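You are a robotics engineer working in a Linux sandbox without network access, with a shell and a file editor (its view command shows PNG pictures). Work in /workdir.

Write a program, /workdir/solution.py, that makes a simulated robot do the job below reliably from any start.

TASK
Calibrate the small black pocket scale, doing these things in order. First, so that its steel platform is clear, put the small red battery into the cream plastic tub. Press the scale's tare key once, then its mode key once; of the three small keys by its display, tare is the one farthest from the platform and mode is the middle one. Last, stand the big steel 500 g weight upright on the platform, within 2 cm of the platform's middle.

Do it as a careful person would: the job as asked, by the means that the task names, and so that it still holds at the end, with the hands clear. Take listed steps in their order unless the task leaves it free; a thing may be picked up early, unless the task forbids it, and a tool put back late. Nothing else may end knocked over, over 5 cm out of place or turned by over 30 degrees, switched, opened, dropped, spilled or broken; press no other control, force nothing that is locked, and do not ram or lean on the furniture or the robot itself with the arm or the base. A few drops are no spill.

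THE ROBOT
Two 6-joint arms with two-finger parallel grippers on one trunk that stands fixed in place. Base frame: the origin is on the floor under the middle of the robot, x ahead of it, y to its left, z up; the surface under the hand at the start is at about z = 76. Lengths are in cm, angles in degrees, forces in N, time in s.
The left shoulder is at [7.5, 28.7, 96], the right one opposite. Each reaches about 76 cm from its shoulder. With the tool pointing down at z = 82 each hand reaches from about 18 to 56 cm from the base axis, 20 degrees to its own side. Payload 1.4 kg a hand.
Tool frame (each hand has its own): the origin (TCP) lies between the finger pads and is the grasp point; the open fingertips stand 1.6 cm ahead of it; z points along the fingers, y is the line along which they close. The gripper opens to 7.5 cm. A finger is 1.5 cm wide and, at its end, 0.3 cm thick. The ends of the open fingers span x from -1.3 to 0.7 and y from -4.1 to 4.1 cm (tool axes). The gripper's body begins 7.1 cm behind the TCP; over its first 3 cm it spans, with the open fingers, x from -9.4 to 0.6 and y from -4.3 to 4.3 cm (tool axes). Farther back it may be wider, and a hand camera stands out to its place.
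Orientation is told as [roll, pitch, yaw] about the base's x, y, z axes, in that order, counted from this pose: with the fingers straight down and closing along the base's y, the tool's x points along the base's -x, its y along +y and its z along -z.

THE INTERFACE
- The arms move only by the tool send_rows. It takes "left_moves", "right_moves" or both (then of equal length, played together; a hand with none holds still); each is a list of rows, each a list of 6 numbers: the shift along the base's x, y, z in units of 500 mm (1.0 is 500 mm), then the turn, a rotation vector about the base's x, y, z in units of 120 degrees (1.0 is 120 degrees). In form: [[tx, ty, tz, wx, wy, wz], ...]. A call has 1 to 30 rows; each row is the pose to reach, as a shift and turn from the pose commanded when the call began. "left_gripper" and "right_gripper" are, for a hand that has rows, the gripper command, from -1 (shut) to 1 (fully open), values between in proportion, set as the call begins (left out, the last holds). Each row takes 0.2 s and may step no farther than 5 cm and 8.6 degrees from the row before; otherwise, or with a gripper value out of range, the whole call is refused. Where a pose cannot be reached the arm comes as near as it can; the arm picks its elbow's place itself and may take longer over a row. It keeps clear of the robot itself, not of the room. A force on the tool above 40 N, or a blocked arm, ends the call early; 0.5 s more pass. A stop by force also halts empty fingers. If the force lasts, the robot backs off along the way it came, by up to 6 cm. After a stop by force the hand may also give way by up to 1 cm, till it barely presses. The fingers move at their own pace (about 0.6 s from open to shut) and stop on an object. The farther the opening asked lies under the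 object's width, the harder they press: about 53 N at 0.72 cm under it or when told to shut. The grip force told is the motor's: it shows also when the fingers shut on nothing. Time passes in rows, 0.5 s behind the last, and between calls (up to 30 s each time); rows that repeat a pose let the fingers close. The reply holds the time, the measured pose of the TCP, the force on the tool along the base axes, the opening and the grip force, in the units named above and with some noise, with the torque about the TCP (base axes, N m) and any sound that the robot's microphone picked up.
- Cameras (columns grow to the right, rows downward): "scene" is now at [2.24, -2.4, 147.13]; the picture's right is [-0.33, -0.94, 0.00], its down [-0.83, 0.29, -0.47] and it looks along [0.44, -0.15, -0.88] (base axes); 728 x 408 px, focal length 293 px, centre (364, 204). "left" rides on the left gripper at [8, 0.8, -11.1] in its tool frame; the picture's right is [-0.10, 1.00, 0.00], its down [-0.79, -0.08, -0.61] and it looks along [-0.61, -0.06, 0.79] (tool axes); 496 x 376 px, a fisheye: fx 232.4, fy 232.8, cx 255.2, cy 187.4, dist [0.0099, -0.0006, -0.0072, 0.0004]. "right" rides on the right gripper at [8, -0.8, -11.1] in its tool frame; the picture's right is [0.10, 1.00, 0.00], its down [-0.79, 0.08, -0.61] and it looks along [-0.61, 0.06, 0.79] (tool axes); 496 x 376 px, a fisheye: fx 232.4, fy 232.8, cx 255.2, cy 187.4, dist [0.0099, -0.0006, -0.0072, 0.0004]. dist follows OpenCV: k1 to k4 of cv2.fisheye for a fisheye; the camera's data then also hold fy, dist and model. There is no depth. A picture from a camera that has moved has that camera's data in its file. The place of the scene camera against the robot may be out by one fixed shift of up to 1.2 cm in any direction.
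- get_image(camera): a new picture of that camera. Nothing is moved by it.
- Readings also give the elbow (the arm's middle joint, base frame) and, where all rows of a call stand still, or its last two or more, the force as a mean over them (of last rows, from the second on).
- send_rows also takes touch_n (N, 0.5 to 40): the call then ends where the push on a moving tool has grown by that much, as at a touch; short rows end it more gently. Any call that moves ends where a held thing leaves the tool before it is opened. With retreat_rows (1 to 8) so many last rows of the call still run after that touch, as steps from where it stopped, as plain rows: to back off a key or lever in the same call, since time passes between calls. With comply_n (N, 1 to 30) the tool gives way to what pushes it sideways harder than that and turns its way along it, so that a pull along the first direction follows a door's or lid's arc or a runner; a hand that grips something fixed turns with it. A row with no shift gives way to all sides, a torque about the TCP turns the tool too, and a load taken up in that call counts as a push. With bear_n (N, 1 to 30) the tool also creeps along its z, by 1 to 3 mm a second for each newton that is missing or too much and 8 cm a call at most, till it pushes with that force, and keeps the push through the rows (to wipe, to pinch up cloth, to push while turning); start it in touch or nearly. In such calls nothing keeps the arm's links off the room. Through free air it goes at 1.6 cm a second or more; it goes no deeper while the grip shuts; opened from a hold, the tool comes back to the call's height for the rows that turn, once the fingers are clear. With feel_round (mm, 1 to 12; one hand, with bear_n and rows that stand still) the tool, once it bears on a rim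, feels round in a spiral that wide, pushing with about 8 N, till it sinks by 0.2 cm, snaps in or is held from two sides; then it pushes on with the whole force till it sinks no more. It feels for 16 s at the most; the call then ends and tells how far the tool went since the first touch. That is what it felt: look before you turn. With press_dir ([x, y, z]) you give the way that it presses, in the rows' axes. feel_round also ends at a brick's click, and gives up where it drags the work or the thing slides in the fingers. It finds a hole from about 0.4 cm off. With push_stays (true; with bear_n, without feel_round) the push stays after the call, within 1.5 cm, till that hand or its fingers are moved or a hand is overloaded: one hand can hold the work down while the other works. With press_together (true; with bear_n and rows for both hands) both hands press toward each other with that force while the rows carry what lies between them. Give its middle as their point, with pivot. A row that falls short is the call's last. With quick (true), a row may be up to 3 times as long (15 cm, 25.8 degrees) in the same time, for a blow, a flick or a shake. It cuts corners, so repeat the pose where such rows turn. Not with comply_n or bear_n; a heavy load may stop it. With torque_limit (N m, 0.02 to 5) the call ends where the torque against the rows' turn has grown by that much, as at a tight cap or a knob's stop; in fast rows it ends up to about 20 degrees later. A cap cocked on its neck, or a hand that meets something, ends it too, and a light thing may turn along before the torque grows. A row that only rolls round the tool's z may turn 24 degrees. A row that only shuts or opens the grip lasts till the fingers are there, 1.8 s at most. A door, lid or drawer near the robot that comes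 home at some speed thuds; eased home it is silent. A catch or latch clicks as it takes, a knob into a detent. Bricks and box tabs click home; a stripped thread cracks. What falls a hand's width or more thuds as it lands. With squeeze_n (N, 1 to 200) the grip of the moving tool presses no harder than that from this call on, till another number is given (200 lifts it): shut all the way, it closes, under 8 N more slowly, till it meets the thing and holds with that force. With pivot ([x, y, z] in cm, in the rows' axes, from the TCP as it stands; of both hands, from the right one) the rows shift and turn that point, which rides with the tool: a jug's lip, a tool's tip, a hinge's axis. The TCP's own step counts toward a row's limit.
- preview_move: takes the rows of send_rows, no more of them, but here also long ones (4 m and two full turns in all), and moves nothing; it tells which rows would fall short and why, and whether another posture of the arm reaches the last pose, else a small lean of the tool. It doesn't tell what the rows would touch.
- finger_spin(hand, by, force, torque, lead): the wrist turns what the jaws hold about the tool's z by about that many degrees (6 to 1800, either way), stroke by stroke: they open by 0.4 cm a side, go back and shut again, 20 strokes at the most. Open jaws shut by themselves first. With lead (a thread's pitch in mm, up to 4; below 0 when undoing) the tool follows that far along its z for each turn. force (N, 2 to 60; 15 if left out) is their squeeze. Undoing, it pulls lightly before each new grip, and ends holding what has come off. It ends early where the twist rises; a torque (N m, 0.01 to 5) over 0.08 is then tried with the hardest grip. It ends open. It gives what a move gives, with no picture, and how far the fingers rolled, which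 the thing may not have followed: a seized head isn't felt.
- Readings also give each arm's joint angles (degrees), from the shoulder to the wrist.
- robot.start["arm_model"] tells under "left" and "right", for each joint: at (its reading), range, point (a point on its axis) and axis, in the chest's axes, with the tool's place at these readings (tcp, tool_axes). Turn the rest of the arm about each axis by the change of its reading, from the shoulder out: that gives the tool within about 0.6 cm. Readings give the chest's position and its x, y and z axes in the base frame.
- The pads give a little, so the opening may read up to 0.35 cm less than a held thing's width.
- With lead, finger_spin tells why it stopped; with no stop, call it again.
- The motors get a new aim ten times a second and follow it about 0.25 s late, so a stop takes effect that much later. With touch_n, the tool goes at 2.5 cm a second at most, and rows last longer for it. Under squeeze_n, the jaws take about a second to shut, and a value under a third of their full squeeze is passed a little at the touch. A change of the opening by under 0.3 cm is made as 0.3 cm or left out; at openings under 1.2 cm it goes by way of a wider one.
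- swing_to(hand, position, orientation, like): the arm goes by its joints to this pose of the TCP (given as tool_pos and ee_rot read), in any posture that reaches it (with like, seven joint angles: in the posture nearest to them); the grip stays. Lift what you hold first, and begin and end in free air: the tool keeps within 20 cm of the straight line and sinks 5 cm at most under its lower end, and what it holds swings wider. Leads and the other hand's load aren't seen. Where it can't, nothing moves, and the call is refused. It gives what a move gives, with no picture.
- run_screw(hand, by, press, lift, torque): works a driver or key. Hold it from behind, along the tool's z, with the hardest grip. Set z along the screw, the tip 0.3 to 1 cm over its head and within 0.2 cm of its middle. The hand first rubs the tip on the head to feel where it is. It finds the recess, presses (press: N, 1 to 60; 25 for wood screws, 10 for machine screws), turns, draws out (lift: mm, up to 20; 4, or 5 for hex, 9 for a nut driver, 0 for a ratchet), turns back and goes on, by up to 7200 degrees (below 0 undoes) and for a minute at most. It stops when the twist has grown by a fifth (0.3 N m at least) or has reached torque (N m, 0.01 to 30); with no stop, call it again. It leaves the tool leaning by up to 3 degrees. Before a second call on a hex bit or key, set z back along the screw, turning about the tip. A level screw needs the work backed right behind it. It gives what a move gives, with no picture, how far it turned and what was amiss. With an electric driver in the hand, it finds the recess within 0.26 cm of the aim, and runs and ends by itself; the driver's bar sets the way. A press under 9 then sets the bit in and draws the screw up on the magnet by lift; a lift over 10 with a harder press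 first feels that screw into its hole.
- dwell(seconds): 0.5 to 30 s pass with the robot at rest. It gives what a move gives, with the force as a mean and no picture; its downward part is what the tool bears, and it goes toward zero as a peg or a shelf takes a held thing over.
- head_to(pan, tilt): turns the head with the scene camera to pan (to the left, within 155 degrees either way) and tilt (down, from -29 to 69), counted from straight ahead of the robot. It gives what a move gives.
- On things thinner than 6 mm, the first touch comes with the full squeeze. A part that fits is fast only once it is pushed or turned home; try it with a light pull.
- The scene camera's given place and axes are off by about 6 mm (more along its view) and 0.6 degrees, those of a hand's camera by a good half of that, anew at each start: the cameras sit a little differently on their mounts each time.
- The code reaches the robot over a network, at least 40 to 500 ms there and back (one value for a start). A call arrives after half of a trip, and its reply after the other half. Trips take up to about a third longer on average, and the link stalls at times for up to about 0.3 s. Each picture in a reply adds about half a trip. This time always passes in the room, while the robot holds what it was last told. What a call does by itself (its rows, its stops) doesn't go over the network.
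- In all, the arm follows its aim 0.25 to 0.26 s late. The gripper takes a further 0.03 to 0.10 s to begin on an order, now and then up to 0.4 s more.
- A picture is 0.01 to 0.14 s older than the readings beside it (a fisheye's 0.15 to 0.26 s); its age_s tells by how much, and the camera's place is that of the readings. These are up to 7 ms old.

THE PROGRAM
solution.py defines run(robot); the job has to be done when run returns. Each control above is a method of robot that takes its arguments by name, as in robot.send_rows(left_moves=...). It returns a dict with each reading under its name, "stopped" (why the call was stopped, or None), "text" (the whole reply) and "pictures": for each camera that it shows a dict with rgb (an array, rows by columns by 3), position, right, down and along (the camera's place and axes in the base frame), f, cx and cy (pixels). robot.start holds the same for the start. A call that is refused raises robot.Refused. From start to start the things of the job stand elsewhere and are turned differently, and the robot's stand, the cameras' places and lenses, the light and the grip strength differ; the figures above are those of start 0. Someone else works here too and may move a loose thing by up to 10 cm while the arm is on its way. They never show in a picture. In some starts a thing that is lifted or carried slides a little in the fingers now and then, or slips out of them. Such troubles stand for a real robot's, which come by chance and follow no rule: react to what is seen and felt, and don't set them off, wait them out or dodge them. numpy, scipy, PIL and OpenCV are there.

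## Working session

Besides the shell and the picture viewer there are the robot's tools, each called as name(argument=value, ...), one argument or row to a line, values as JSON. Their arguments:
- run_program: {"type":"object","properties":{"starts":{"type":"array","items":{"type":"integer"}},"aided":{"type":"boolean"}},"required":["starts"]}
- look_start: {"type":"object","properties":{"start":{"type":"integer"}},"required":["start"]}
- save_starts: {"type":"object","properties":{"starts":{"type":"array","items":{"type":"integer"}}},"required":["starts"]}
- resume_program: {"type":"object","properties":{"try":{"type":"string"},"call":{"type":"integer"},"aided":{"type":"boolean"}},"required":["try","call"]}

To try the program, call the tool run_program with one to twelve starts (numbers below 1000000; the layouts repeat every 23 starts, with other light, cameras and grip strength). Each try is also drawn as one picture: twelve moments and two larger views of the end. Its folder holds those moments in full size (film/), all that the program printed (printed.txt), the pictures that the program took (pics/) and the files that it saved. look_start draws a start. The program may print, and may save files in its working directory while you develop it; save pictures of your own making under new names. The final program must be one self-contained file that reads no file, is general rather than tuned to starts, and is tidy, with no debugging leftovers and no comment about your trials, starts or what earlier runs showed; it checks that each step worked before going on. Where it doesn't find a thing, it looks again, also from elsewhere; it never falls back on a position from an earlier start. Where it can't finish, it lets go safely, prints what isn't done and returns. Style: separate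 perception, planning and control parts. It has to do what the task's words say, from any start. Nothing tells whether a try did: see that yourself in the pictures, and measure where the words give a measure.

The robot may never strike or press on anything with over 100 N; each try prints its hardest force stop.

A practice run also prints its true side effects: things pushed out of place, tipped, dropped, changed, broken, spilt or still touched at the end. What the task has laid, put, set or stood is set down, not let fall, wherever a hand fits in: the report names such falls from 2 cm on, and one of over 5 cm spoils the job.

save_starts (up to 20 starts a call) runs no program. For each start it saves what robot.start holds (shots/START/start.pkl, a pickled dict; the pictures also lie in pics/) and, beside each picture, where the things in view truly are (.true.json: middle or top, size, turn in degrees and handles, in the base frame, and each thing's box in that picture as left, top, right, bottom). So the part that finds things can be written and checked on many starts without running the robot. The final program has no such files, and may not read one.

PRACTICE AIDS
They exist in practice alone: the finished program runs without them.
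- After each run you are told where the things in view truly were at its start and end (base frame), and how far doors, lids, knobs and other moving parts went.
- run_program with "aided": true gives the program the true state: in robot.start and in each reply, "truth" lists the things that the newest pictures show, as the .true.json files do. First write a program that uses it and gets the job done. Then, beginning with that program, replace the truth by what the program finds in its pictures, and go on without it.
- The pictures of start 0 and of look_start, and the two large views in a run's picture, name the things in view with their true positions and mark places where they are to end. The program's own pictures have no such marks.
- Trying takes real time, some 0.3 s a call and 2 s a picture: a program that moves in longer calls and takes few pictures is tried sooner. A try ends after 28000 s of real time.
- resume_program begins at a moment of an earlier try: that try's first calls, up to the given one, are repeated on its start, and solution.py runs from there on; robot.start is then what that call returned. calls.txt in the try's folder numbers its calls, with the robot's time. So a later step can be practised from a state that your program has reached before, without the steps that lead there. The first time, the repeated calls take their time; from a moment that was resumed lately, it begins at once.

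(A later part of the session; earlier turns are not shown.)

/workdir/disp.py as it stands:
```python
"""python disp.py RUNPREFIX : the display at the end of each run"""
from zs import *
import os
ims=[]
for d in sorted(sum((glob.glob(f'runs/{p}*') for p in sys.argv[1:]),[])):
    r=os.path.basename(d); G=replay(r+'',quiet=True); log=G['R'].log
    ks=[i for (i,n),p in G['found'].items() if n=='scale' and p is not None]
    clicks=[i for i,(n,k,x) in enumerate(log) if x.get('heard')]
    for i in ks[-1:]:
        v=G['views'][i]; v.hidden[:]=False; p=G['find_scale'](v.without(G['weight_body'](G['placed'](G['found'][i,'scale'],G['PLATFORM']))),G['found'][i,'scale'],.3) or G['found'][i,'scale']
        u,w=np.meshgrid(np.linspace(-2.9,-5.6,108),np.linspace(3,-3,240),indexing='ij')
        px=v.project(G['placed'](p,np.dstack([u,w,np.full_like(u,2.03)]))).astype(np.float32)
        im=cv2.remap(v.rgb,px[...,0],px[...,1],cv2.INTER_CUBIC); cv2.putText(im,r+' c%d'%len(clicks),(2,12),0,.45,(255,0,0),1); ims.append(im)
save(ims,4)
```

run_program(
  starts=[64,65,66,67,68,69,70,71,72,73,74,75],
)

```text
start 64: the program ran to its end; ended at 243 s after 134 calls; force stops 0; side effects: none; picture: runs/030_start64/film.png
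truly, at the start (base frame, cm): battery middle [41.5, 2.7, 78.6], turned -17.0 degrees; spent battery tub middle [37.8, 10.4, 79.0], turned 172.0 degrees; calibration weight middle [45.0, -21.0, 79.3], turned 13.0 degrees; pocket scale platform top [44.9, 0.0, 78.1], turned -90.0 degrees; pocket scale middle [43.5, 0.0, 77.1], turned -90.0 degrees; tester slider middle [54.4, -33.7, 77.7], slid to 0.0 (shut 0.0, open 2.0); battery tester middle [56.6, -37.0, 77.0], turned -90.0 degrees; weighing dish middle [55.5, 27.5, 77.1], turned -90.0 degrees
truly, at the end (base frame, cm): battery middle [37.4, 10.9, 76.9], turned -30.0 degrees; spent battery tub middle [37.8, 10.6, 79.0], turned 171.0 degrees; calibration weight middle [44.7, 0.0, 81.4], turned -3.0 degrees; pocket scale platform top [44.9, 0.0, 78.1], turned -90.0 degrees; tester slider middle [54.4, -33.7, 77.7], slid to 0.0 (shut 0.0, open 2.0); battery tester middle [56.6, -37.0, 77.0], turned -90.0 degrees; weighing dish middle [55.5, 27.5, 77.1], turned -90.0 degrees; pocket scale middle [43.5, 0.0, 77.1], turned -90.0 degrees; wash bowl middle [40.0, -65.5, 78.8], turned -90.0 degrees; teaspoon middle [60.0, 47.0, 76.7], turned -82.0 degrees
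truly, parts that move: tester slider slides from 0 (shut) to 20 (open) mm: 0 at the start, 0 to 0 on the way, 0 at the end; left work table drawer slides from 0 (shut) to 661 (open) mm: 0 at the start, 0 to 0 on the way, 0 at the end; tare key slides from 0 (shut) to 1 (open) mm: -0 at the start, -0 to -0 on the way, -0 at the end; mode key slides from 0 (shut) to 1 (open) mm: -0 at the start, -0 to -0 on the way, -0 at the end; power key slides from 0 (shut) to 1 (open) mm: -0 at the start, -0 to -0 on the way, -0 at the end; right work table drawer slides from 0 (shut) to 661 (open) mm: 0 at the start, 0 to 0 on the way, 0 at the end; case hook turns from 0 (shut) to 70 (open) degrees: 0 at the start, 0 to 0 on the way, 0 at the end
The job is done.

start 65: the program ran to its end; ended at 179 s after 115 calls; force stops 0; side effects: none; picture: runs/030_start65/film.png
truly, at the start (base frame, cm): battery middle [55.6, 1.0, 78.6], turned 167.0 degrees; spent battery tub middle [46.5, 16.3, 79.0], turned -147.0 degrees; calibration weight middle [52.3, -16.0, 79.3], turned -49.0 degrees; pocket scale platform top [54.9, 0.0, 78.1], turned -90.0 degrees; pocket scale middle [53.5, 0.0, 77.1], turned -90.0 degrees
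truly, at the end (base frame, cm): battery middle [46.5, 16.3, 76.9], turned 163.0 degrees; spent battery tub middle [46.3, 16.4, 79.0], turned -147.0 degrees; calibration weight middle [54.3, -0.1, 81.4], turned -67.0 degrees; pocket scale platform top [54.9, 0.0, 78.1], turned -90.0 degrees
truly, parts that move: tester slider slides from 0 (shut) to 20 (open) mm: 0 at the start, 0 to 0 on the way, 0 at the end; right work table drawer slides from 0 (shut) to 661 (open) mm: 0 at the start, 0 to 0 on the way, 0 at the end; left work table drawer slides from 0 (shut) to 661 (open) mm: 0 at the start, 0 to 0 on the way, 0 at the end; tare key slides from 0 (shut) to 1 (open) mm: -0 at the start, -0 to -0 on the way, -0 at the end; mode key slides from 0 (shut) to 1 (open) mm: -0 at the start, -0 to -0 on the way, -0 at the end; power key slides from 0 (shut) to 1 (open) mm: -0 at the start, -0 to -0 on the way, -0 at the end; case hook turns from 0 (shut) to 70 (open) degrees: 0 at the start, 0 to 0 on the way, 0 at the end
The job is done.

start 66: the program ran to its end; ended at 217 s after 143 calls; force stops 0; side effects: none; picture: runs/030_start66/film.png
truly, at the start (base frame, cm): battery middle [36.9, -3.5, 78.6], turned 176.0 degrees; spent battery tub middle [31.1, 6.3, 79.0], turned 145.0 degrees; calibration weight middle [43.4, -14.7, 79.3], turned 37.0 degrees; pocket scale platform top [39.9, -5.0, 78.1], turned -90.0 degrees; pocket scale middle [38.5, -5.0, 77.1], turned -90.0 degrees; tester slider middle [49.4, -38.7, 77.7], slid to 0.0 (shut 0.0, open 2.0); weighing dish middle [50.5, 22.5, 77.1], turned -90.0 degrees; battery tester middle [51.6, -42.0, 77.0], turned -90.0 degrees; woven mat middle [63.0, -7.0, 76.1], its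 own corners [[46.5, 16.0, 76.1], [46.5, -30.0, 76.1], [79.5, -30.0, 76.1], [79.5, 16.0, 76.1]], 100% lying open
truly, at the end (base frame, cm): battery middle [31.4, 5.9, 76.9], turned -125.0 degrees; spent battery tub middle [31.1, 6.3, 79.0], turned 145.0 degrees; tare key middle [33.7, -7.3, 77.9], slid to -0.0 (shut 0.0, open 0.1); mode key middle [34.3, -7.3, 77.9], slid to -0.0 (shut 0.0, open 0.1); calibration weight middle [39.5, -5.2, 81.4], turned 13.0 degrees; pocket scale platform top [39.9, -5.2, 78.1], turned -89.0 degrees; tester slider middle [49.4, -38.7, 77.7], slid to 0.0 (shut 0.0, open 2.0); power key middle [35.0, -7.3, 77.9], slid to -0.0 (shut 0.0, open 0.1); battery tester middle [51.6, -42.0, 77.0], turned -90.0 degrees; weighing dish middle [50.5, 22.5, 77.1], turned -90.0 degrees; pocket scale middle [38.5, -5.2, 77.1], turned -89.0 degrees; teaspoon middle [55.0, 42.0, 76.7], turned -82.0 degrees; battery middle [58.0, -51.2, 76.9], turned 0.0 degrees; lid middle [65.0, 34.0, 84.2], turned -82.0 degrees; small weighing dish middle [60.0, 22.5, 76.8], turned -90.0 degrees; battery middle [58.0, -53.7, 76.9], turned 0.0 degrees
truly, parts that move: tester slider slides from 0 (shut) to 20 (open) mm: 0 at the start, 0 to 0 on the way, 0 at the end; tare key slides from 0 (shut) to 1 (open) mm: -0 at the start, -0 to -0 on the way, -0 at the end; mode key slides from 0 (shut) to 1 (open) mm: -0 at the start, -0 to -0 on the way, -0 at the end; power key slides from 0 (shut) to 1 (open) mm: -0 at the start, -0 to -0 on the way, -0 at the end; case hook turns from 0 (shut) to 70 (open) degrees: 0 at the start, 0 to 0 on the way, 0 at the end; tester needle turns from -44 (shut) to 46 (open) degrees: -44 at the start, -44 to -44 on the way,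 -44 at the end
Trouble: what the right hand held has slipped.
The job is done.

start 67: the program ran to its end; ended at 164 s after 110 calls; force stops 0; side effects: none; picture: runs/030_start67/film.png
truly, at the start (base frame, cm): battery middle [37.7, 0.3, 78.6], turned 155.0 degrees; spent battery tub middle [33.2, 11.8, 79.0], turned -37.0 degrees; calibration weight middle [40.6, -20.0, 79.3], turned -10.0 degrees; pocket scale platform top [39.9, 0.0, 78.1], turned -90.0 degrees; pocket scale middle [38.5, 0.0, 77.1], turned -90.0 degrees; tester slider middle [49.4, -33.7, 77.7], slid to 0.0 (shut 0.0, open 2.0); battery tester middle [51.6, -37.0, 77.0], turned -90.0 degrees; weighing dish middle [50.5, 27.5, 77.1], turned -90.0 degrees
truly, at the end (base frame, cm): battery middle [33.1, 12.1, 76.9], turned 149.0 degrees; spent battery tub middle [33.2, 12.0, 79.0], turned -38.0 degrees; calibration weight middle [39.6, 0.0, 81.4], turned -27.0 degrees; pocket scale platform top [39.9, 0.0, 78.1], turned -90.0 degrees; tester slider middle [49.4, -33.7, 77.7], slid to 0.0 (shut 0.0, open 2.0); battery tester middle [51.6, -37.0, 77.0], turned -90.0 degrees; weighing dish middle [50.5, 27.5, 77.1], turned -90.0 degrees; teaspoon middle [55.0, 47.0, 76.7], turned -82.0 degrees; pocket scale middle [38.5, 0.0, 77.1], turned -90.0 degrees; wash bowl middle [35.0, -65.5, 78.8], turned -90.0 degrees; small weighing dish middle [60.0, 27.5, 76.8], turned -90.0 degrees; battery tray middle [58.0, -50.0, 76.6], turned -90.0 degrees; lid middle [65.0, 39.0, 84.2], turned -82.0 degrees
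truly, parts that move: tester slider slides from 0 (shut) to 20 (open) mm: 0 at the start, 0 to 0 on the way, 0 at the end; tare key slides from 0 (shut) to 1 (open) mm: -0 at the start, -0 to -0 on the way, -0 at the end; mode key slides from 0 (shut) to 1 (open) mm: -0 at the start, -0 to -0 on the way, -0 at the end; power key slides from 0 (shut) to 1 (open) mm: -0 at the start, -0 to -0 on the way, -0 at the end; case hook turns from 0 (shut) to 70 (open) degrees: 0 at the start, 0 to 0 on the way, 0 at the end
The job is done.

start 68: the program ran to its end; ended at 175 s after 115 calls; force stops 0; side effects: none; picture: runs/030_start68/film.png
truly, at the start (base frame, cm): battery middle [36.7, 0.0, 78.6], turned 141.0 degrees; spent battery tub middle [36.9, 13.2, 79.0], turned 95.0 degrees; calibration weight middle [37.6, -19.1, 79.3], turned -140.0 degrees; pocket scale platform top [39.9, 0.0, 78.1], turned -90.0 degrees; pocket scale middle [38.5, 0.0, 77.1], turned -90.0 degrees; weighing dish middle [50.5, 27.5, 77.1], turned -90.0 degrees; tester slider middle [49.4, -33.7, 77.7], slid to 0.0 (shut 0.0, open 2.0); battery tester middle [51.6, -37.0, 77.0], turned -90.0 degrees; small weighing dish middle [60.0, 27.5, 76.8], turned -90.0 degrees; woven mat middle [63.0, -2.0, 76.1], its own corners [[46.5, 21.0, 76.1], [46.5, -25.0, 76.1], [79.5, -25.0, 76.1], [79.5, 21.0, 76.1]], 100% lying open
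truly, at the end (base frame, cm): battery middle [36.8, 13.3, 76.9], turned 150.0 degrees; spent battery tub middle [36.9, 13.2, 79.0], turned 95.0 degrees; tare key middle [33.6, -2.0, 77.9], slid to -0.0 (shut 0.0, open 0.1); calibration weight middle [39.5, 0.1, 81.4], turned -162.0 degrees; pocket scale platform top [39.9, 0.0, 78.1], turned -90.0 degrees; tester slider middle [49.4, -33.7, 77.7], slid to 0.0 (shut 0.0, open 2.0); weighing dish middle [50.5, 27.5, 77.1], turned -90.0 degrees; battery tester middle [51.6, -37.0, 77.0], turned -90.0 degrees; teaspoon middle [55.0, 47.0, 76.7], turned -82.0 degrees; pocket scale middle [38.5, 0.0, 77.1], turned -90.0 degrees; wash bowl middle [35.0, -65.5, 78.8], turned -90.0 degrees; small weighing dish middle [60.0, 27.5, 76.8], turned -90.0 degrees; lid middle [65.0, 39.0, 84.2], turned -82.0 degrees; battery tray middle [58.0, -50.0, 76.6], turned -90.0 degrees; lentil jar middle [65.0, 39.0, 80.3], turned -82.0 degrees
truly, parts that move: tester slider slides from 0 (shut) to 20 (open) mm: 0 at the start, 0 to 0 on the way, 0 at the end; tare key slides from 0 (shut) to 1 (open) mm: -0 at the start, -0 to -0 on the way, -0 at the end; mode key slides from 0 (shut) to 1 (open) mm: -0 at the start, -0 to -0 on the way, -0 at the end; power key slides from 0 (shut) to 1 (open) mm: -0 at the start, -0 to -0 on the way, -0 at the end; case hook turns from 0 (shut) to 70 (open) degrees: 0 at the start, 0 to 0 on the way, 0 at the end
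The job is done.

start 69: the program ran to its end; ended at 172 s after 168 calls; force stops 0; side effects: none; picture: runs/030_start69/film.png
truly, at the start (base frame, cm): battery middle [39.0, -6.7, 78.6], turned 94.0 degrees; spent battery tub middle [40.8, 20.5, 79.0], turned -56.0 degrees; calibration weight middle [28.6, -17.4, 79.3], turned -105.0 degrees; pocket scale platform top [39.9, -5.0, 78.1], turned -90.0 degrees; pocket scale middle [38.5, -5.0, 77.1], turned -90.0 degrees; weighing dish middle [50.5, 22.5, 77.1], turned -90.0 degrees; tester slider middle [49.4, -38.7, 77.7], slid to 0.0 (shut 0.0, open 2.0); woven mat middle [63.0, -7.0, 76.1], its own corners [[46.5, 16.0, 76.1], [46.5, -30.0, 76.1], [79.5, -30.0, 76.1], [79.5, 16.0, 76.1]], 100% lying open; battery tester middle [51.6, -42.0, 77.0], turned -90.0 degrees; small weighing dish middle [60.0, 22.5, 76.8], turned -90.0 degrees
truly, at the end (base frame, cm): battery middle [40.6, 20.6, 76.9], turned 162.0 degrees; spent battery tub middle [40.8, 20.5, 79.0], turned -56.0 degrees; tare key middle [33.6, -7.0, 77.9], slid to -0.0 (shut 0.0, open 0.1); mode key middle [34.3, -7.0, 77.9], slid to -0.0 (shut 0.0, open 0.1); calibration weight middle [39.4, -5.0, 81.4], turned -129.0 degrees; pocket scale platform top [39.9, -5.0, 78.1], turned -90.0 degrees; tester slider middle [49.4, -38.7, 77.7], slid to 0.0 (shut 0.0, open 2.0); power key middle [34.9, -7.0, 77.9], slid to -0.0 (shut 0.0, open 0.1); weighing dish middle [50.5, 22.5, 77.1], turned -90.0 degrees; battery tester middle [51.6, -42.0, 77.0], turned -90.0 degrees; pocket scale middle [38.5, -5.0, 77.1], turned -90.0 degrees; teaspoon middle [55.0, 42.0, 76.7], turned -82.0 degrees; lid middle [65.0, 34.0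, 84.2], turned -82.0 degrees; small weighing dish middle [60.0, 22.5, 76.8], turned -90.0 degrees
truly, parts that move: tester slider slides from 0 (shut) to 20 (open) mm: 0 at the start, 0 to 0 on the way, 0 at the end; tare key slides from 0 (shut) to 1 (open) mm: -0 at the start, -0 to -0 on the way, -0 at the end; mode key slides from 0 (shut) to 1 (open) mm: -0 at the start, -0 to -0 on the way, -0 at the end; power key slides from 0 (shut) to 1 (open) mm: -0 at the start, -0 to -0 on the way, -0 at the end; right work table drawer slides from 0 (shut) to 661 (open) mm: 0 at the start, 0 to 0 on the way, 0 at the end
The job is done.

start 70: the program ran to its end; ended at 184 s after 108 calls; force stops 0; side effects: none; picture: runs/030_start70/film.png
truly, at the start (base frame, cm): battery middle [47.7, 2.0, 78.6], turned -158.0 degrees; spent battery tub middle [38.2, 10.9, 79.0], turned -72.0 degrees; calibration weight middle [44.0, -13.4, 79.3], turned -164.0 degrees; pocket scale platform top [44.9, 0.0, 78.1], turned -90.0 degrees; pocket scale middle [43.5, 0.0, 77.1], turned -90.0 degrees; weighing dish middle [55.5, 27.5, 77.1], turned -90.0 degrees; small weighing dish middle [65.0, 27.5, 76.8], turned -90.0 degrees; tester slider middle [54.4, -33.7, 77.7], slid to 0.0 (shut 0.0, open 2.0)
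truly, at the end (base frame, cm): battery middle [38.0, 11.3, 76.9], turned 152.0 degrees; spent battery tub middle [38.1, 11.1, 79.0], turned -69.0 degrees; calibration weight middle [44.6, 0.0, 81.4], turned 175.0 degrees; pocket scale platform top [44.9, 0.0, 78.1], turned -90.0 degrees; tester slider middle [54.4, -33.7, 77.7], slid to 0.0 (shut 0.0, open 2.0); weighing dish middle [55.5, 27.5, 77.1], turned -90.0 degrees; battery tester middle [56.6, -37.0, 77.0], turned -90.0 degrees; wash bowl middle [40.0, -65.5, 78.8], turned -90.0 degrees; pocket scale middle [43.5, 0.0, 77.1], turned -90.0 degrees; teaspoon middle [60.0, 47.0, 76.7], turned -82.0 degrees
truly, parts that move: tester slider slides from 0 (shut) to 20 (open) mm: 0 at the start, 0 to 0 on the way, 0 at the end; right work table drawer slides from 0 (shut) to 661 (open) mm: 0 at the start, 0 to 0 on the way, 0 at the end; left work table drawer slides from 0 (shut) to 661 (open) mm: 0 at the start, 0 to 0 on the way, 0 at the end; tare key slides from 0 (shut) to 1 (open) mm: -0 at the start, -0 to -0 on the way, -0 at the end; mode key slides from 0 (shut) to 1 (open) mm: -0 at the start, -0 to -0 on the way, -0 at the end; power key slides from 0 (shut) to 1 (open) mm: -0 at the start, -0 to -0 on the way, -0 at the end; case hook turns from 0 (shut) to 70 (open) degrees: 0 at the start, 0 to 0 on the way, 0 at the end; weight case lid turns from 0 (shut) to 92 (open) degrees: -0 at the start, -0 to -0 on the way, -0 at the end
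The job is done.

start 71: the program ran to its end; ended at 189 s after 104 calls; force stops 0; side effects: none; picture: runs/030_start71/film.png
truly, at the start (base frame, cm): battery middle [47.0, 1.7, 78.6], turned 131.0 degrees; spent battery tub middle [46.9, 19.2, 79.0], turned 87.0 degrees; calibration weight middle [44.2, -9.1, 79.3], turned 40.0 degrees; pocket scale platform top [49.9, 0.0, 78.1], turned -90.0 degrees; pocket scale middle [48.5, 0.0, 77.1], turned -90.0 degrees; weighing dish middle [60.5, 27.5, 77.1], turned -90.0 degrees
truly, at the end (base frame, cm): battery middle [46.7, 20.1, 76.9], turned 168.0 degrees; spent battery tub middle [46.9, 19.2, 79.0], turned 87.0 degrees; tare key middle [43.6, -2.0, 77.9], slid to -0.0 (shut 0.0, open 0.1); mode key middle [44.3, -2.0, 77.9], slid to -0.0 (shut 0.0, open 0.1); calibration weight middle [49.6, 0.0, 81.4], turned 9.0 degrees; pocket scale platform top [49.9, 0.0, 78.1], turned -90.0 degrees; tester slider middle [59.4, -33.7, 77.7], slid to 0.0 (shut 0.0, open 2.0); weighing dish middle [60.5, 27.5, 77.1], turned -90.0 degrees; power key middle [44.9, -2.0, 77.9], slid to -0.0 (shut 0.0, open 0.1); battery tester middle [61.6, -37.0, 77.0], turned -90.0 degrees; wash bowl middle [45.0, -65.5, 78.8], turned -90.0 degrees
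truly, parts that move: tester slider slides from 0 (shut) to 20 (open) mm: 0 at the start, 0 to 0 on the way, 0 at the end; left work table drawer slides from 0 (shut) to 661 (open) mm: 0 at the start, 0 to 0 on the way, 0 at the end; tare key slides from 0 (shut) to 1 (open) mm: -0 at the start, -0 to -0 on the way, -0 at the end; mode key slides from 0 (shut) to 1 (open) mm: -0 at the start, -0 to -0 on the way, -0 at the end; power key slides from 0 (shut) to 1 (open) mm: -0 at the start, -0 to -0 on the way, -0 at the end; right work table drawer slides from 0 (shut) to 661 (open) mm: 0 at the start, 0 to 0 on the way, 0 at the end; tester needle turns from -44 (shut) to 46 (open) degrees: -44 at the start, -44 to -44 on the way, -44 at the end
The job is done.

start 72: the program ran to its end; ended at 176 s after 115 calls; force stops 0; side effects: none; picture: runs/030_start72/film.png
truly, at the start (base frame, cm): battery middle [48.0, 1.9, 78.6], turned 162.0 degrees; spent battery tub middle [40.6, 9.6, 79.0], turned 20.0 degrees; calibration weight middle [43.9, -25.7, 79.3], turned -67.0 degrees; pocket scale platform top [49.9, 0.0, 78.1], turned -90.0 degrees; pocket scale middle [48.5, 0.0, 77.1], turned -90.0 degrees; tester slider middle [59.4, -33.7, 77.7], slid to 0.0 (shut 0.0, open 2.0); weighing dish middle [60.5, 27.5, 77.1], turned -90.0 degrees
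truly, at the end (base frame, cm): battery middle [40.3, 9.9, 76.9], turned 147.0 degrees; spent battery tub middle [40.6, 9.7, 79.0], turned 20.0 degrees; calibration weight middle [49.5, -0.3, 81.4], turned -78.0 degrees; pocket scale platform top [49.9, -0.2, 78.1], turned -89.0 degrees; weighing dish middle [60.5, 27.5, 77.1], turned -90.0 degrees; battery tester middle [61.6, -37.0, 77.0], turned -90.0 degrees
truly, parts that move: tester slider slides from 0 (shut) to 20 (open) mm: 0 at the start, 0 to 0 on the way, 0 at the end; left work table drawer slides from 0 (shut) to 661 (open) mm: 0 at the start, 0 to 0 on the way, 0 at the end; tare key slides from 0 (shut) to 1 (open) mm: -0 at the start, -0 to -0 on the way, -0 at the end; mode key slides from 0 (shut) to 1 (open) mm: -0 at the start, -0 to -0 on the way, -0 at the end; power key slides from 0 (shut) to 1 (open) mm: -0 at the start, -0 to -0 on the way, -0 at the end; right work table drawer slides from 0 (shut) to 661 (open) mm: 0 at the start, 0 to 0 on the way, 0 at the end; case hook turns from 0 (shut) to 70 (open) degrees: 0 at the start, 0 to 0 on the way, 0 at the end; weight case lid turns from 0 (shut) to 92 (open) degrees: -0 at the start, -0 to -0 on the way, -0 at the end
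The job is done.

start 73: the program ran to its end; ended at 235 s after 209 calls; force stops 0; side effects: none; picture: runs/030_start73/film.png
truly, at the start (base frame, cm): battery middle [31.9, -25.9, 78.6], turned -61.0 degrees; spent battery tub middle [42.1, -9.3, 79.0], turned -25.0 degrees; calibration weight middle [24.0, -44.1, 79.3], turned 144.0 degrees; pocket scale platform top [35.3, -28.2, 78.1], turned -135.0 degrees; pocket scale middle [34.3, -27.2, 77.1], turned -135.0 degrees; woven mat middle [50.2, -46.0, 76.1], its own corners [[54.8, -18.0, 76.1], [22.3, -50.6, 76.1], [45.6, -73.9, 76.1], [78.1, -41.4, 76.1]], 100% lying open; tester slider middle [18.2, -58.8, 77.7], slid to 0.0 (shut 0.0, open 2.0); battery tester middle [17.4, -62.6, 77.0], turned -135.0 degrees; right work table drawer middle [21.9, -61.9, 66.2], slid to 0.0 (shut 0.0, open 66.1); scale cover middle [67.3, -43.8, 76.6], turned -51.0 degrees; case hook middle [23.1, -76.1, 79.0], turned to 0.0 degrees (shut 0.0, open 70.0); weight case lid middle [25.4, -79.2, 82.0], turned to -0.0 degrees (shut 0.0, open 92.0); battery middle [15.4, -73.7, 76.9], turned -45.0 degrees
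truly, at the end (base frame, cm): battery middle [42.3, -9.2, 76.9], turned 24.0 degrees; spent battery tub middle [42.1, -9.3, 79.0], turned -25.0 degrees; calibration weight middle [35.5, -28.1, 81.4], turned 140.0 degrees; pocket scale platform top [35.3, -28.2, 78.1], turned -135.0 degrees; pocket scale middle [34.3, -27.2, 77.1], turned -135.0 degrees; tester slider middle [18.2, -58.8, 77.7], slid to 0.0 (shut 0.0, open 2.0); woven mat middle [50.2, -46.0, 76.1], its own corners [[54.8, -18.0, 76.1], [22.3, -50.6, 76.1], [45.6, -73.9, 76.1], [78.1, -41.4, 76.1]], 100% lying open; battery tester middle [17.4, -62.6, 77.0], turned -135.0 degrees
truly, parts that move: tester slider slides from 0 (shut) to 20 (open) mm: 0 at the start, 0 to 0 on the way, 0 at the end; right work table drawer slides from 0 (shut) to 661 (open) mm: 0 at the start, 0 to 0 on the way, 0 at the end; case hook turns from 0 (shut) to 70 (open) degrees: 0 at the start, 0 to 0 on the way, 0 at the end; weight case lid turns from 0 (shut) to 92 (open) degrees: -0 at the start, -0 to -0 on the way, -0 at the end; left work table drawer slides from 0 (shut) to 661 (open) mm: 0 at the start, 0 to 0 on the way, 0 at the end; tare key slides from 0 (shut) to 1 (open) mm: -0 at the start, -0 to -0 on the way, -0 at the end; mode key slides from 0 (shut) to 1 (open) mm: -0 at the start, -0 to -0 on the way, -0 at the end; power key slides from 0 (shut) to 1 (open) mm: -0 at the start, -0 to -0 on the way, -0 at the end
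The job is done.

start 74: the program ran to its end; ended at 228 s after 177 calls; force stops 0; side effects: none; picture: runs/030_start74/film.png
truly, at the start (base frame, cm): battery middle [42.3, 5.1, 78.6], turned 146.0 degrees; spent battery tub middle [46.7, 34.0, 79.0], turned 95.0 degrees; calibration weight middle [33.1, -12.8, 79.3], turned 61.0 degrees; pocket scale platform top [44.9, 5.0, 78.1], turned -90.0 degrees; pocket scale middle [43.5, 5.0, 77.1], turned -90.0 degrees; weighing dish middle [55.5, 32.5, 77.1], turned -90.0 degrees; tester slider middle [54.4, -28.7, 77.7], slid to 0.0 (shut 0.0, open 2.0)
truly, at the end (base frame, cm): spent battery tub middle [46.4, 34.3, 79.0], turned 93.0 degrees; tare key middle [38.6, 3.0, 77.9], slid to -0.0 (shut 0.0, open 0.1); mode key middle [39.3, 3.0, 77.9], slid to -0.0 (shut 0.0, open 0.1); calibration weight middle [44.8, 5.1, 81.4], turned 32.0 degrees; pocket scale platform top [44.9, 5.0, 78.1], turned -90.0 degrees; tester slider middle [54.4, -28.7, 77.7], slid to 0.0 (shut 0.0, open 2.0); weighing dish middle [55.5, 32.5, 77.1], turned -90.0 degrees; battery tester middle [56.6, -32.0, 77.0], turned -90.0 degrees; wash bowl middle [40.0, -60.5, 78.8], turned -90.0 degrees; power key middle [39.9, 3.0, 77.9], slid to -0.0 (shut 0.0, open 0.1); pocket scale middle [43.5, 5.0, 77.1], turned -90.0 degrees
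truly, parts that move: tester slider slides from 0 (shut) to 20 (open) mm: 0 at the start, 0 to 0 on the way, 0 at the end; left work table drawer slides from 0 (shut) to 661 (open) mm: 0 at the start, 0 to 0 on the way, 0 at the end; right work table drawer slides from 0 (shut) to 661 (open) mm: 0 at the start, 0 to 0 on the way, 0 at the end; tare key slides from 0 (shut) to 1 (open) mm: -0 at the start, -0 to -0 on the way, -0 at the end; mode key slides from 0 (shut) to 1 (open) mm: -0 at the start, -0 to -0 on the way, -0 at the end; power key slides from 0 (shut) to 1 (open) mm: -0 at the start, -0 to -0 on the way, -0 at the end
Trouble: the thing under the hand has moved.
The job is done.

start 75: the program ran to its end; ended at 180 s after 152 calls; force stops 0; side effects: none; picture: runs/030_start75/film.png
truly, at the start (base frame, cm): battery middle [47.0, -0.6, 78.6], turned -102.0 degrees; spent battery tub middle [37.7, 22.4, 79.0], turned 41.0 degrees; calibration weight middle [33.8, -24.9, 79.3], turned -82.0 degrees; pocket scale platform top [44.9, 0.0, 78.1], turned -90.0 degrees; pocket scale middle [43.5, 0.0, 77.1], turned -90.0 degrees; weighing dish middle [55.5, 27.5, 77.1], turned -90.0 degrees; tester slider middle [54.4, -33.7, 77.7], slid to 0.0 (shut 0.0, open 2.0); battery tester middle [56.6, -37.0, 77.0], turned -90.0 degrees; small weighing dish middle [65.0, 27.5, 76.8], turned -90.0 degrees
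truly, at the end (base frame, cm): battery middle [37.5, 22.1, 76.9], turned -15.0 degrees; spent battery tub middle [37.7, 22.4, 79.0], turned 41.0 degrees; calibration weight middle [44.6, 0.1, 81.4], turned -92.0 degrees; pocket scale platform top [44.9, 0.0, 78.1], turned -90.0 degrees; tester slider middle [54.4, -33.7, 77.7], slid to 0.0 (shut 0.0, open 2.0); weighing dish middle [55.5, 27.5, 77.1], turned -90.0 degrees; battery tester middle [56.6, -37.0, 77.0], turned -90.0 degrees; wash bowl middle [40.0, -65.5, 78.8], turned -90.0 degrees; pocket scale middle [43.5, 0.0, 77.1], turned -90.0 degrees; teaspoon middle [60.0, 47.0, 76.7], turned -82.0 degrees
truly, parts that move: tester slider slides from 0 (shut) to 20 (open) mm: 0 at the start, 0 to 0 on the way, 0 at the end; left work table drawer slides from 0 (shut) to 661 (open) mm: 0 at the start, 0 to 0 on the way, 0 at the end; tare key slides from 0 (shut) to 1 (open) mm: -0 at the start, -0 to -0 on the way, -0 at the end; mode key slides from 0 (shut) to 1 (open) mm: -0 at the start, -0 to -0 on the way, -0 at the end; power key slides from 0 (shut) to 1 (open) mm: -0 at the start, -0 to -0 on the way, -0 at the end; right work table drawer slides from 0 (shut) to 661 (open) mm: 0 at the start, 0 to 0 on the way, 0 at the end; case hook turns from 0 (shut) to 70 (open) degrees: 0 at the start, 0 to 0 on the way, 0 at the end
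The job is done.
```

```bash
cd /workdir && python disp.py 030 2>&1 | tail -3; cat zs.py | head -40; python rp.py 030_start66 2>&1 | tail -42 | cut -c1-160
```

```text
from rp import *
def crop(G,i,centre,half,k,marks=()):
    v=G['views'][i]; c=np.round(v.project(centre)); o=c-half; M=np.array([[k,0,-o[0]*k+(k-1)/2],[0,k,-o[1]*k+(k-1)/2]],float)
    im=cv2.warpAffine(v.rgb,M,(2*half*k,2*half*k),flags=cv2.INTER_CUBIC)
    for pts,col in marks:
        for a in np.reshape(v.project(pts),(-1,2)): cv2.circle(im,tuple(np.round((a-o+.5)*k-.5).astype(int)),1,col,-1)
    cv2.putText(im,str(i),(5,18),0,.6,(255,255,0),2); return im
def scaleview(G,i,half=70,k=4,at='mid'):
    v=G['views'][i]; p=G['find_scale'](v,(G['found'][i,'scale'][0]*[1,1,0]+[0,0,76],G['turned_by'](G['bearing'](G['found'][i,'scale'][1][:,0]))),.3)
    pl=G['placed']; f=np.vstack([x[:15] for x in G['finger_points'](v.opening)])
    return crop(G,i,pl(p,[0,0,2]) if at=='mid' else pl(v.tool,G['TIP_EDGE']),half,k,[(pl(p,G['SCALE_OUTLINE'].points),(255,0,0)),(pl(v.tool,f),(0,255,0))])
def save(ims,cols=3):
    while len(ims)%cols: ims.append(ims[0]*0)
    cv2.imwrite('v/a.png',np.vstack([np.hstack(ims[i:i+cols]) for i in range(0,len(ims),cols)])[...,::-1])
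106 r move [ 40.67 -15.91  87.96] err [ 0.07 -0.07 -0.04]
107    weight_on_table (n8 s0.89 v1.00) [ 41.42 -15.49  75.77] rel [  0.77   0.43 -12.21]
112   grip 6.6 6.57
113    weight_on_table (n1 s0.89 v1.00) [ 41.48 -15.47  75.67] rel [  0.91   0.49 -12.32]
114 r move [ 41.05 -15.59  85.98] err [0.08 0.09 0.12]
115    weight_on_table (n1 s0.89 v1.00) [ 41.38 -15.36  75.69] rel [  0.34   0.24 -10.25]
116 r move [ 40.94 -15.53  82.77] err [0.06 0.03 0.08]
117    weight_on_table (n1 s0.86 v1.00) [ 41.46 -15.33  75.6 ] rel [ 0.53  0.22 -7.17]
118 r move [ 41.   -15.54  76.8 ] err [ 0.05 -0.01  0.  ]
119   grip 0.0 3.72
120   bear -4.9 [ 40.96 -15.49  76.91]
121 r move [ 40.59 -15.75  78.12] err [-0.34 -0.24 -0.49]
122    slide -0.07 (n1 s0.95 v0.93)
123 r move [ 38.03 -14.18  78.79] err [0.17 0.06 0.3 ]
124    slide -0.08 (n1 s0.89 v0.93)
124    scale (n1 s0.98 v0.99) [37.48 -5.48 75.87] tilt 0.0 edge-tare [ 5.36 -6.71  0.86]
125 r move [ 38.02 -14.24  80.76] err [-0.01 -0.03 -0.23]
126    slide -0.13 (n1 s0.95 v0.93)
126    scale (n1 s0.99 v1.00) [37.55 -5.59 76.03] tilt 0.1 edge-tare [ 5.23 -6.69  2.68]
127 r move [ 38.32 -10.51  81.14] err [0.06 0.   0.3 ]
128    slide -0.14 (n1 s0.97 v0.90)
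128    scale (n1 s0.97 v0.91) [37.43 -5.47 76.02] tilt 0.1 edge-tare [ 5.58 -3.06  3.06]
129 r move [38.36 -6.86 80.83] err [ 0.06 -0.09 -0.19]
130    slide -0.08 (n1 s0.92 v0.90)
130    scale (n1 s0.90 v0.84) [37.29 -5.48 76.04] tilt 0.6 edge-tare [5.72 0.61 2.71]
131 r move [38.12 -5.32 81.06] err [0.13 0.03 0.06]
132    slide -0.14 (n1 s1.00 v0.93)
132    scale (n1 s0.89 v0.86) [37.04 -5.28 76.04] tilt 0.5 edge-tare [5.71 1.91 2.96]
133 r move [37.71 -5.13 79.96] err [-0.03  0.11 -0.03]
134 r move [37.74 -5.19 79.53] err [ 0.03 -0.05  0.02]
135 r move [37.72 -5.32 79.09] err [-0.02 -0.13  0.01]
136 r move [37.74 -5.23 79.06] err [0.02 0.08 0.42]
137   bear 3.43 [37.69 -5.22 78.99]
138   grip 6.6 6.61
139 r move [34.11 -4.81 82.03] err [0.37 0.32 0.03]
140 r move [34.15 -4.89 88.05] err [ 0.04 -0.08 -0.05]
141 r move [35.23 -5.2  88.8 ] err [-0.02 -0.01  0.2 ]
142    scale (n1 s0.97 v0.84) [36.78 -5.35 76.02] tilt 0.4 edge-tare [ 3.01  2.21 10.73]
142    weight_on_scale (n1 s0.96 v1.00) [37.75 -5.56 78.1 ] rel [  2.59  -0.23 -10.68]
143 r move [ 25.44 -31.86  99.35] err [-0.03  0.14  0.01]
143 >> The job is done.
views [8, 11, 13, 15, 25, 27, 29, 34, 40, 42, 44, 46, 47, 49, 51, 55, 57, 59, 61, 62, 64, 66, 68, 76, 78, 84, 86, 88, 99, 105, 107, 113, 115, 117, 122, 124, 126
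```

View /workdir/v/a.png

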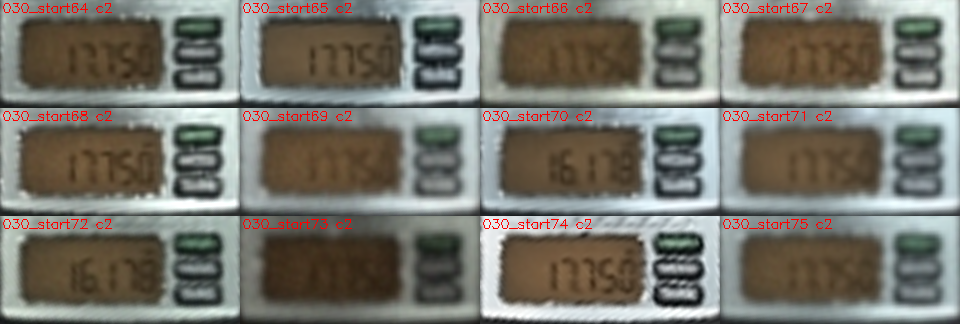

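View /workdir/runs/030_start74/film.png

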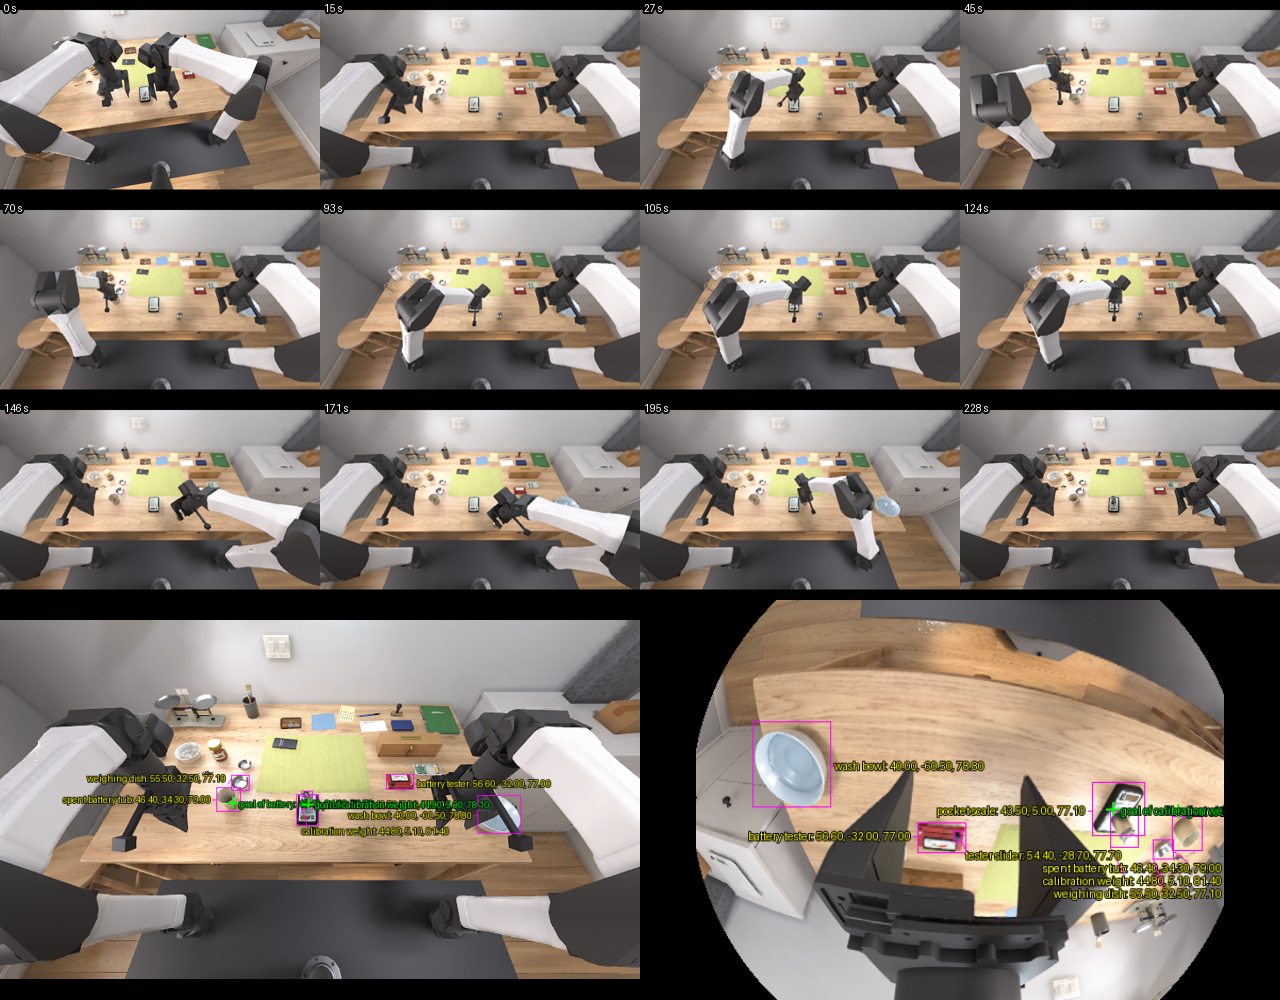

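```bash
cd /workdir && cat rp.py; python rp.py 030_start70 2>&1 | grep -n -B14 -A3 "tap" | cut -c1-170 | head -90
```

```text
"""offline replay: python rp.py RUN [from_call [to_call]]"""
import glob,pickle,sys,numpy as np,cv2
np.set_printoptions(precision=2,suppress=True,linewidth=220)
class Done(BaseException): pass
class Replay:
    class Refused(Exception): pass
    def __init__(s,log): s.log=[l for l in log if l[0]!='note']; s.start=log[0][2]; s.i=0; s.truth={t['name']:t for t in s.start.get('truth',[]) if t['name']!='battery' or t['centre'][2]>78}
    def __getattr__(s,n):
        def g(**k):
            s.i+=1
            if s.i>=len(s.log) or s.log[s.i][0]!=n: raise Done(f'{s.i} {n}')
            r=s.log[s.i][2]
            for t in r.get('truth',[]):
                if t['name']!='battery' or 'battery' not in s.truth or t['size']==s.truth['battery']['size']: s.truth[t['name']]=t
            if s.on: s.on(n,k,r)
            return r
        return g
def replay(run,lo=0,hi=10**9,src=None,quiet=False,moves=True):
    d=sorted(glob.glob(f'/workdir/runs/{run}*'))[0]; log=pickle.load(open(d+'/log.pkl','rb'))
    code=open(src or d+'/solution.py').read().split('# ---- development recorder')[0]
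    import types; M=types.ModuleType('sol'); sys.modules['sol']=M; G=M.__dict__; exec(code,G); R=Replay(log); G['views']={}; G['R']=R; G['found']={}
    def P(*a):
        if lo<=R.i<=hi and not quiet: print(R.i,*a)
    def on(n,k,r):
        if n=='send_rows' and (r['stopped'] or r.get('heard')): P('  !!',r['stopped'],r.get('heard'))
    R.on=on; G['print']=lambda *a: quiet or print(R.i,'>>',*a)
    H=G['Hand']; cur={}
    def wrap(o,n,post):
        f=o[n] if isinstance(o,dict) else getattr(o,n)
        def g(*a,**k):
            r=f(*a,**k); post(r,*a,**k); return r
        o.__setitem__(n,g) if isinstance(o,dict) else setattr(o,n,g)
    tip=lambda h:G['placed'](h.pose,G['TIP_EDGE'])
    def looked(v,h): G['views'][R.i]=v; v.tool=h.pose; v.opening=h.opening; cur['h']=h
    wrap(H,'look',looked)
    if moves:
        wrap(H,'move',lambda r,h,t,*a,**k:P(h.side[0],'move',tip(h),'err',h.pose[0]-t[0]))
        wrap(H,'nudge',lambda r,h,p,s,**k:P('  nudge',s,*k,r or ''))
        wrap(H,'bear',lambda r,h,p,f:P('  bear',f,tip(h)))
        hasattr(H,'tap') and wrap(H,'tap',lambda r,h,p,*a:P('  tap',*a))
        wrap(H,'grip',lambda r,h,o,*a,**k:P('  grip',o,h.opening))
    last={}
    def fo(r,*a,**k): last.setdefault('f',[]).append(r)
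    wrap(G,'fit_outline',fo)
    def q():
        f=last.pop('f',[]); b=max(f,key=lambda x:x.score*(x.visible>.3),default=None)
        return '(n%d s%.2f v%.2f)'%(len(f),b.score,b.visible) if b else ''
    wrap(H,'look',lambda *a:last.pop('f',0))
    def rel(p): return None if p is None else p-tip(cur['h'])
    def fs(r,v,*a,**k):
        G['found'][R.i,'scale']=r
        if r is None: return P('   scale None',q())
        P('   scale',q(),r[0],'tilt %.1f'%np.degrees(np.arccos(min(1,r[1][2,2]))),'edge-tare',G['within'](r,G['placed'](cur['h'].pose,G['KEY_EDGE']))-G['KEYS']['tare'])
    wrap(G,'find_scale',fs)
    for n in ('tub','weight','weight_on_table','weight_on_scale'):
        def ft(r,v,*a,n=n,**k): G['found'][R.i,n]=r; P('   '+n,q(),r,'rel',rel(r))
        if 'find_'+n in G: wrap(G,'find_'+n,ft)
    if 'weight_slide' in G: wrap(G,'weight_slide',lambda r,*a:P('   slide %.2f'%r,q()))
    def fb(r,v,*a,**k):
        G['found'][R.i,'battery']=r
        P('   battery',*((r.red_middle,round(np.degrees(G['bearing'](r.axis))),round(r.cap_ahead,1)) if r else (None,)))
    wrap(G,'find_battery',fb)
    try: G['run'](R)
    except Done as e: print('replay ended',e)
    return G
def sheet(G,idx,name='v/a.png',cols=3,k=1.0,mask=False):
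    ims=[]
    for i in idx:
        v=G['views'][i]; im=v.rgb.copy()
        if mask: im[v.hidden]=im[v.hidden]//2+np.array([100,0,0],np.uint8)
        im=cv2.resize(im,None,fx=k,fy=k,interpolation=cv2.INTER_AREA); cv2.putText(im,str(i),(5,18),0,.6,(255,255,0),2); ims.append(im)
    while len(ims)%cols: ims.append(ims[0]*0)
    cv2.imwrite(name,np.vstack([np.hstack(ims[i:i+cols]) for i in range(0,len(ims),cols)])[...,::-1])
if __name__=='__main__':
    a=sys.argv; G=replay(a[1],*[int(x) for x in a[2:4]]); print('views',list(G['views']))
37-34 r move [40.76 -0.36 85.03] err [-0.02  0.03  0.03]
38-35    scale (n1 s0.98 v1.00) [43.21 -0.62 75.8 ] tilt 2.1 edge-tare [1.81 2.13 7.  ]
39-36   grip 0.0 0.0
40-37    scale (n1 s0.97 v1.00) [44.36 -0.64 76.01] tilt 0.0 edge-tare [1.86 2.12 7.05]
41-38 r move [39.51 -2.22 81.16] err [-0.15  0.14  0.06]
42-39    scale (n1 s0.95 v0.89) [44.44 -0.96 75.92] tilt 0.2 edge-tare [-0.27  0.43  3.12]
43-40 r move [39.87 -2.89 79.13] err [ 0.05 -0.17  0.03]
44-41    scale (n1 s0.98 v0.77) [44.57 -0.96 75.96] tilt 0.1 edge-tare [ 0.01 -0.2   1.07]
45-42    scale (n1 s0.99 v0.77) [44.55 -0.94 76.  ] tilt 0.0 edge-tare [ 0.02 -0.2   1.07]
46-43   nudge [0.31 0.51 0.  ] by_shoulder 
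47-44    scale (n1 s0.97 v0.84) [44.51 -0.94 75.98] tilt 0.3 edge-tare [0.3  0.21 1.17]
48-45   nudge [-0.26 -0.25 -0.89] 
49-46    scale (n1 s0.98 v0.72) [44.59 -1.   75.97] tilt 0.1 edge-tare [0.13 0.06 0.34]
50-47   !! None click
51:47   tap 0.3441267789089192 6.5
52-48 r move [40.31 -2.22 85.08] err [0.13 0.09 0.08]
53-49 r move [41.59 -1.   85.28] err [ 0.04 -0.17  0.28]
54-50    scale (n1 s0.99 v1.00) [44.47 -0.91 76.15] tilt 0.5 edge-tare [1.74 1.69 7.02]
55-51   grip 0.0 0.0
56-52    scale (n1 s0.99 v1.00) [44.37 -0.67 76.01] tilt 0.1 edge-tare [1.76 1.7  7.  ]
57-53 r move [40.34 -2.43 81.02] err [-0.05 -0.05 -0.08]
58-54    scale (n1 s0.97 v0.89) [44.45 -0.75 75.95] tilt 0.1 edge-tare [0.55 0.1  2.94]
59-55 r move [40.39 -2.47 79.19] err [-0.03  0.09  0.09]
60-56    scale (n1 s0.99 v0.84) [44.56 -0.88 75.95] tilt 0.3 edge-tare [0.52 0.11 1.14]
61-57    scale (n1 s0.99 v0.84) [44.43 -0.98 76.  ] tilt 0.0 edge-tare [0.52 0.11 1.14]
62-58   nudge [0.45 0.2  0.  ] by_shoulder 
63-59    scale (n1 s0.97 v0.85) [44.36 -0.92 76.02] tilt 0.2 edge-tare [0.99 0.48 1.25]
64-60   nudge [-0.28 -0.26 -0.97] 
65-61    scale (n1 s0.95 v0.77) [44.46 -0.95 75.96] tilt 0.3 edge-tare [0.81 0.26 0.35]
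66-62   !! None click
67:62   tap 0.3520165282690082 6.5
68-63 r move [41.04 -2.15 84.77] err [-0.02  0.04 -0.23]
69-65   grip 7.5 7.49
70-66 r move [43.   -0.81 88.78] err [0.03 0.07 0.18]
```

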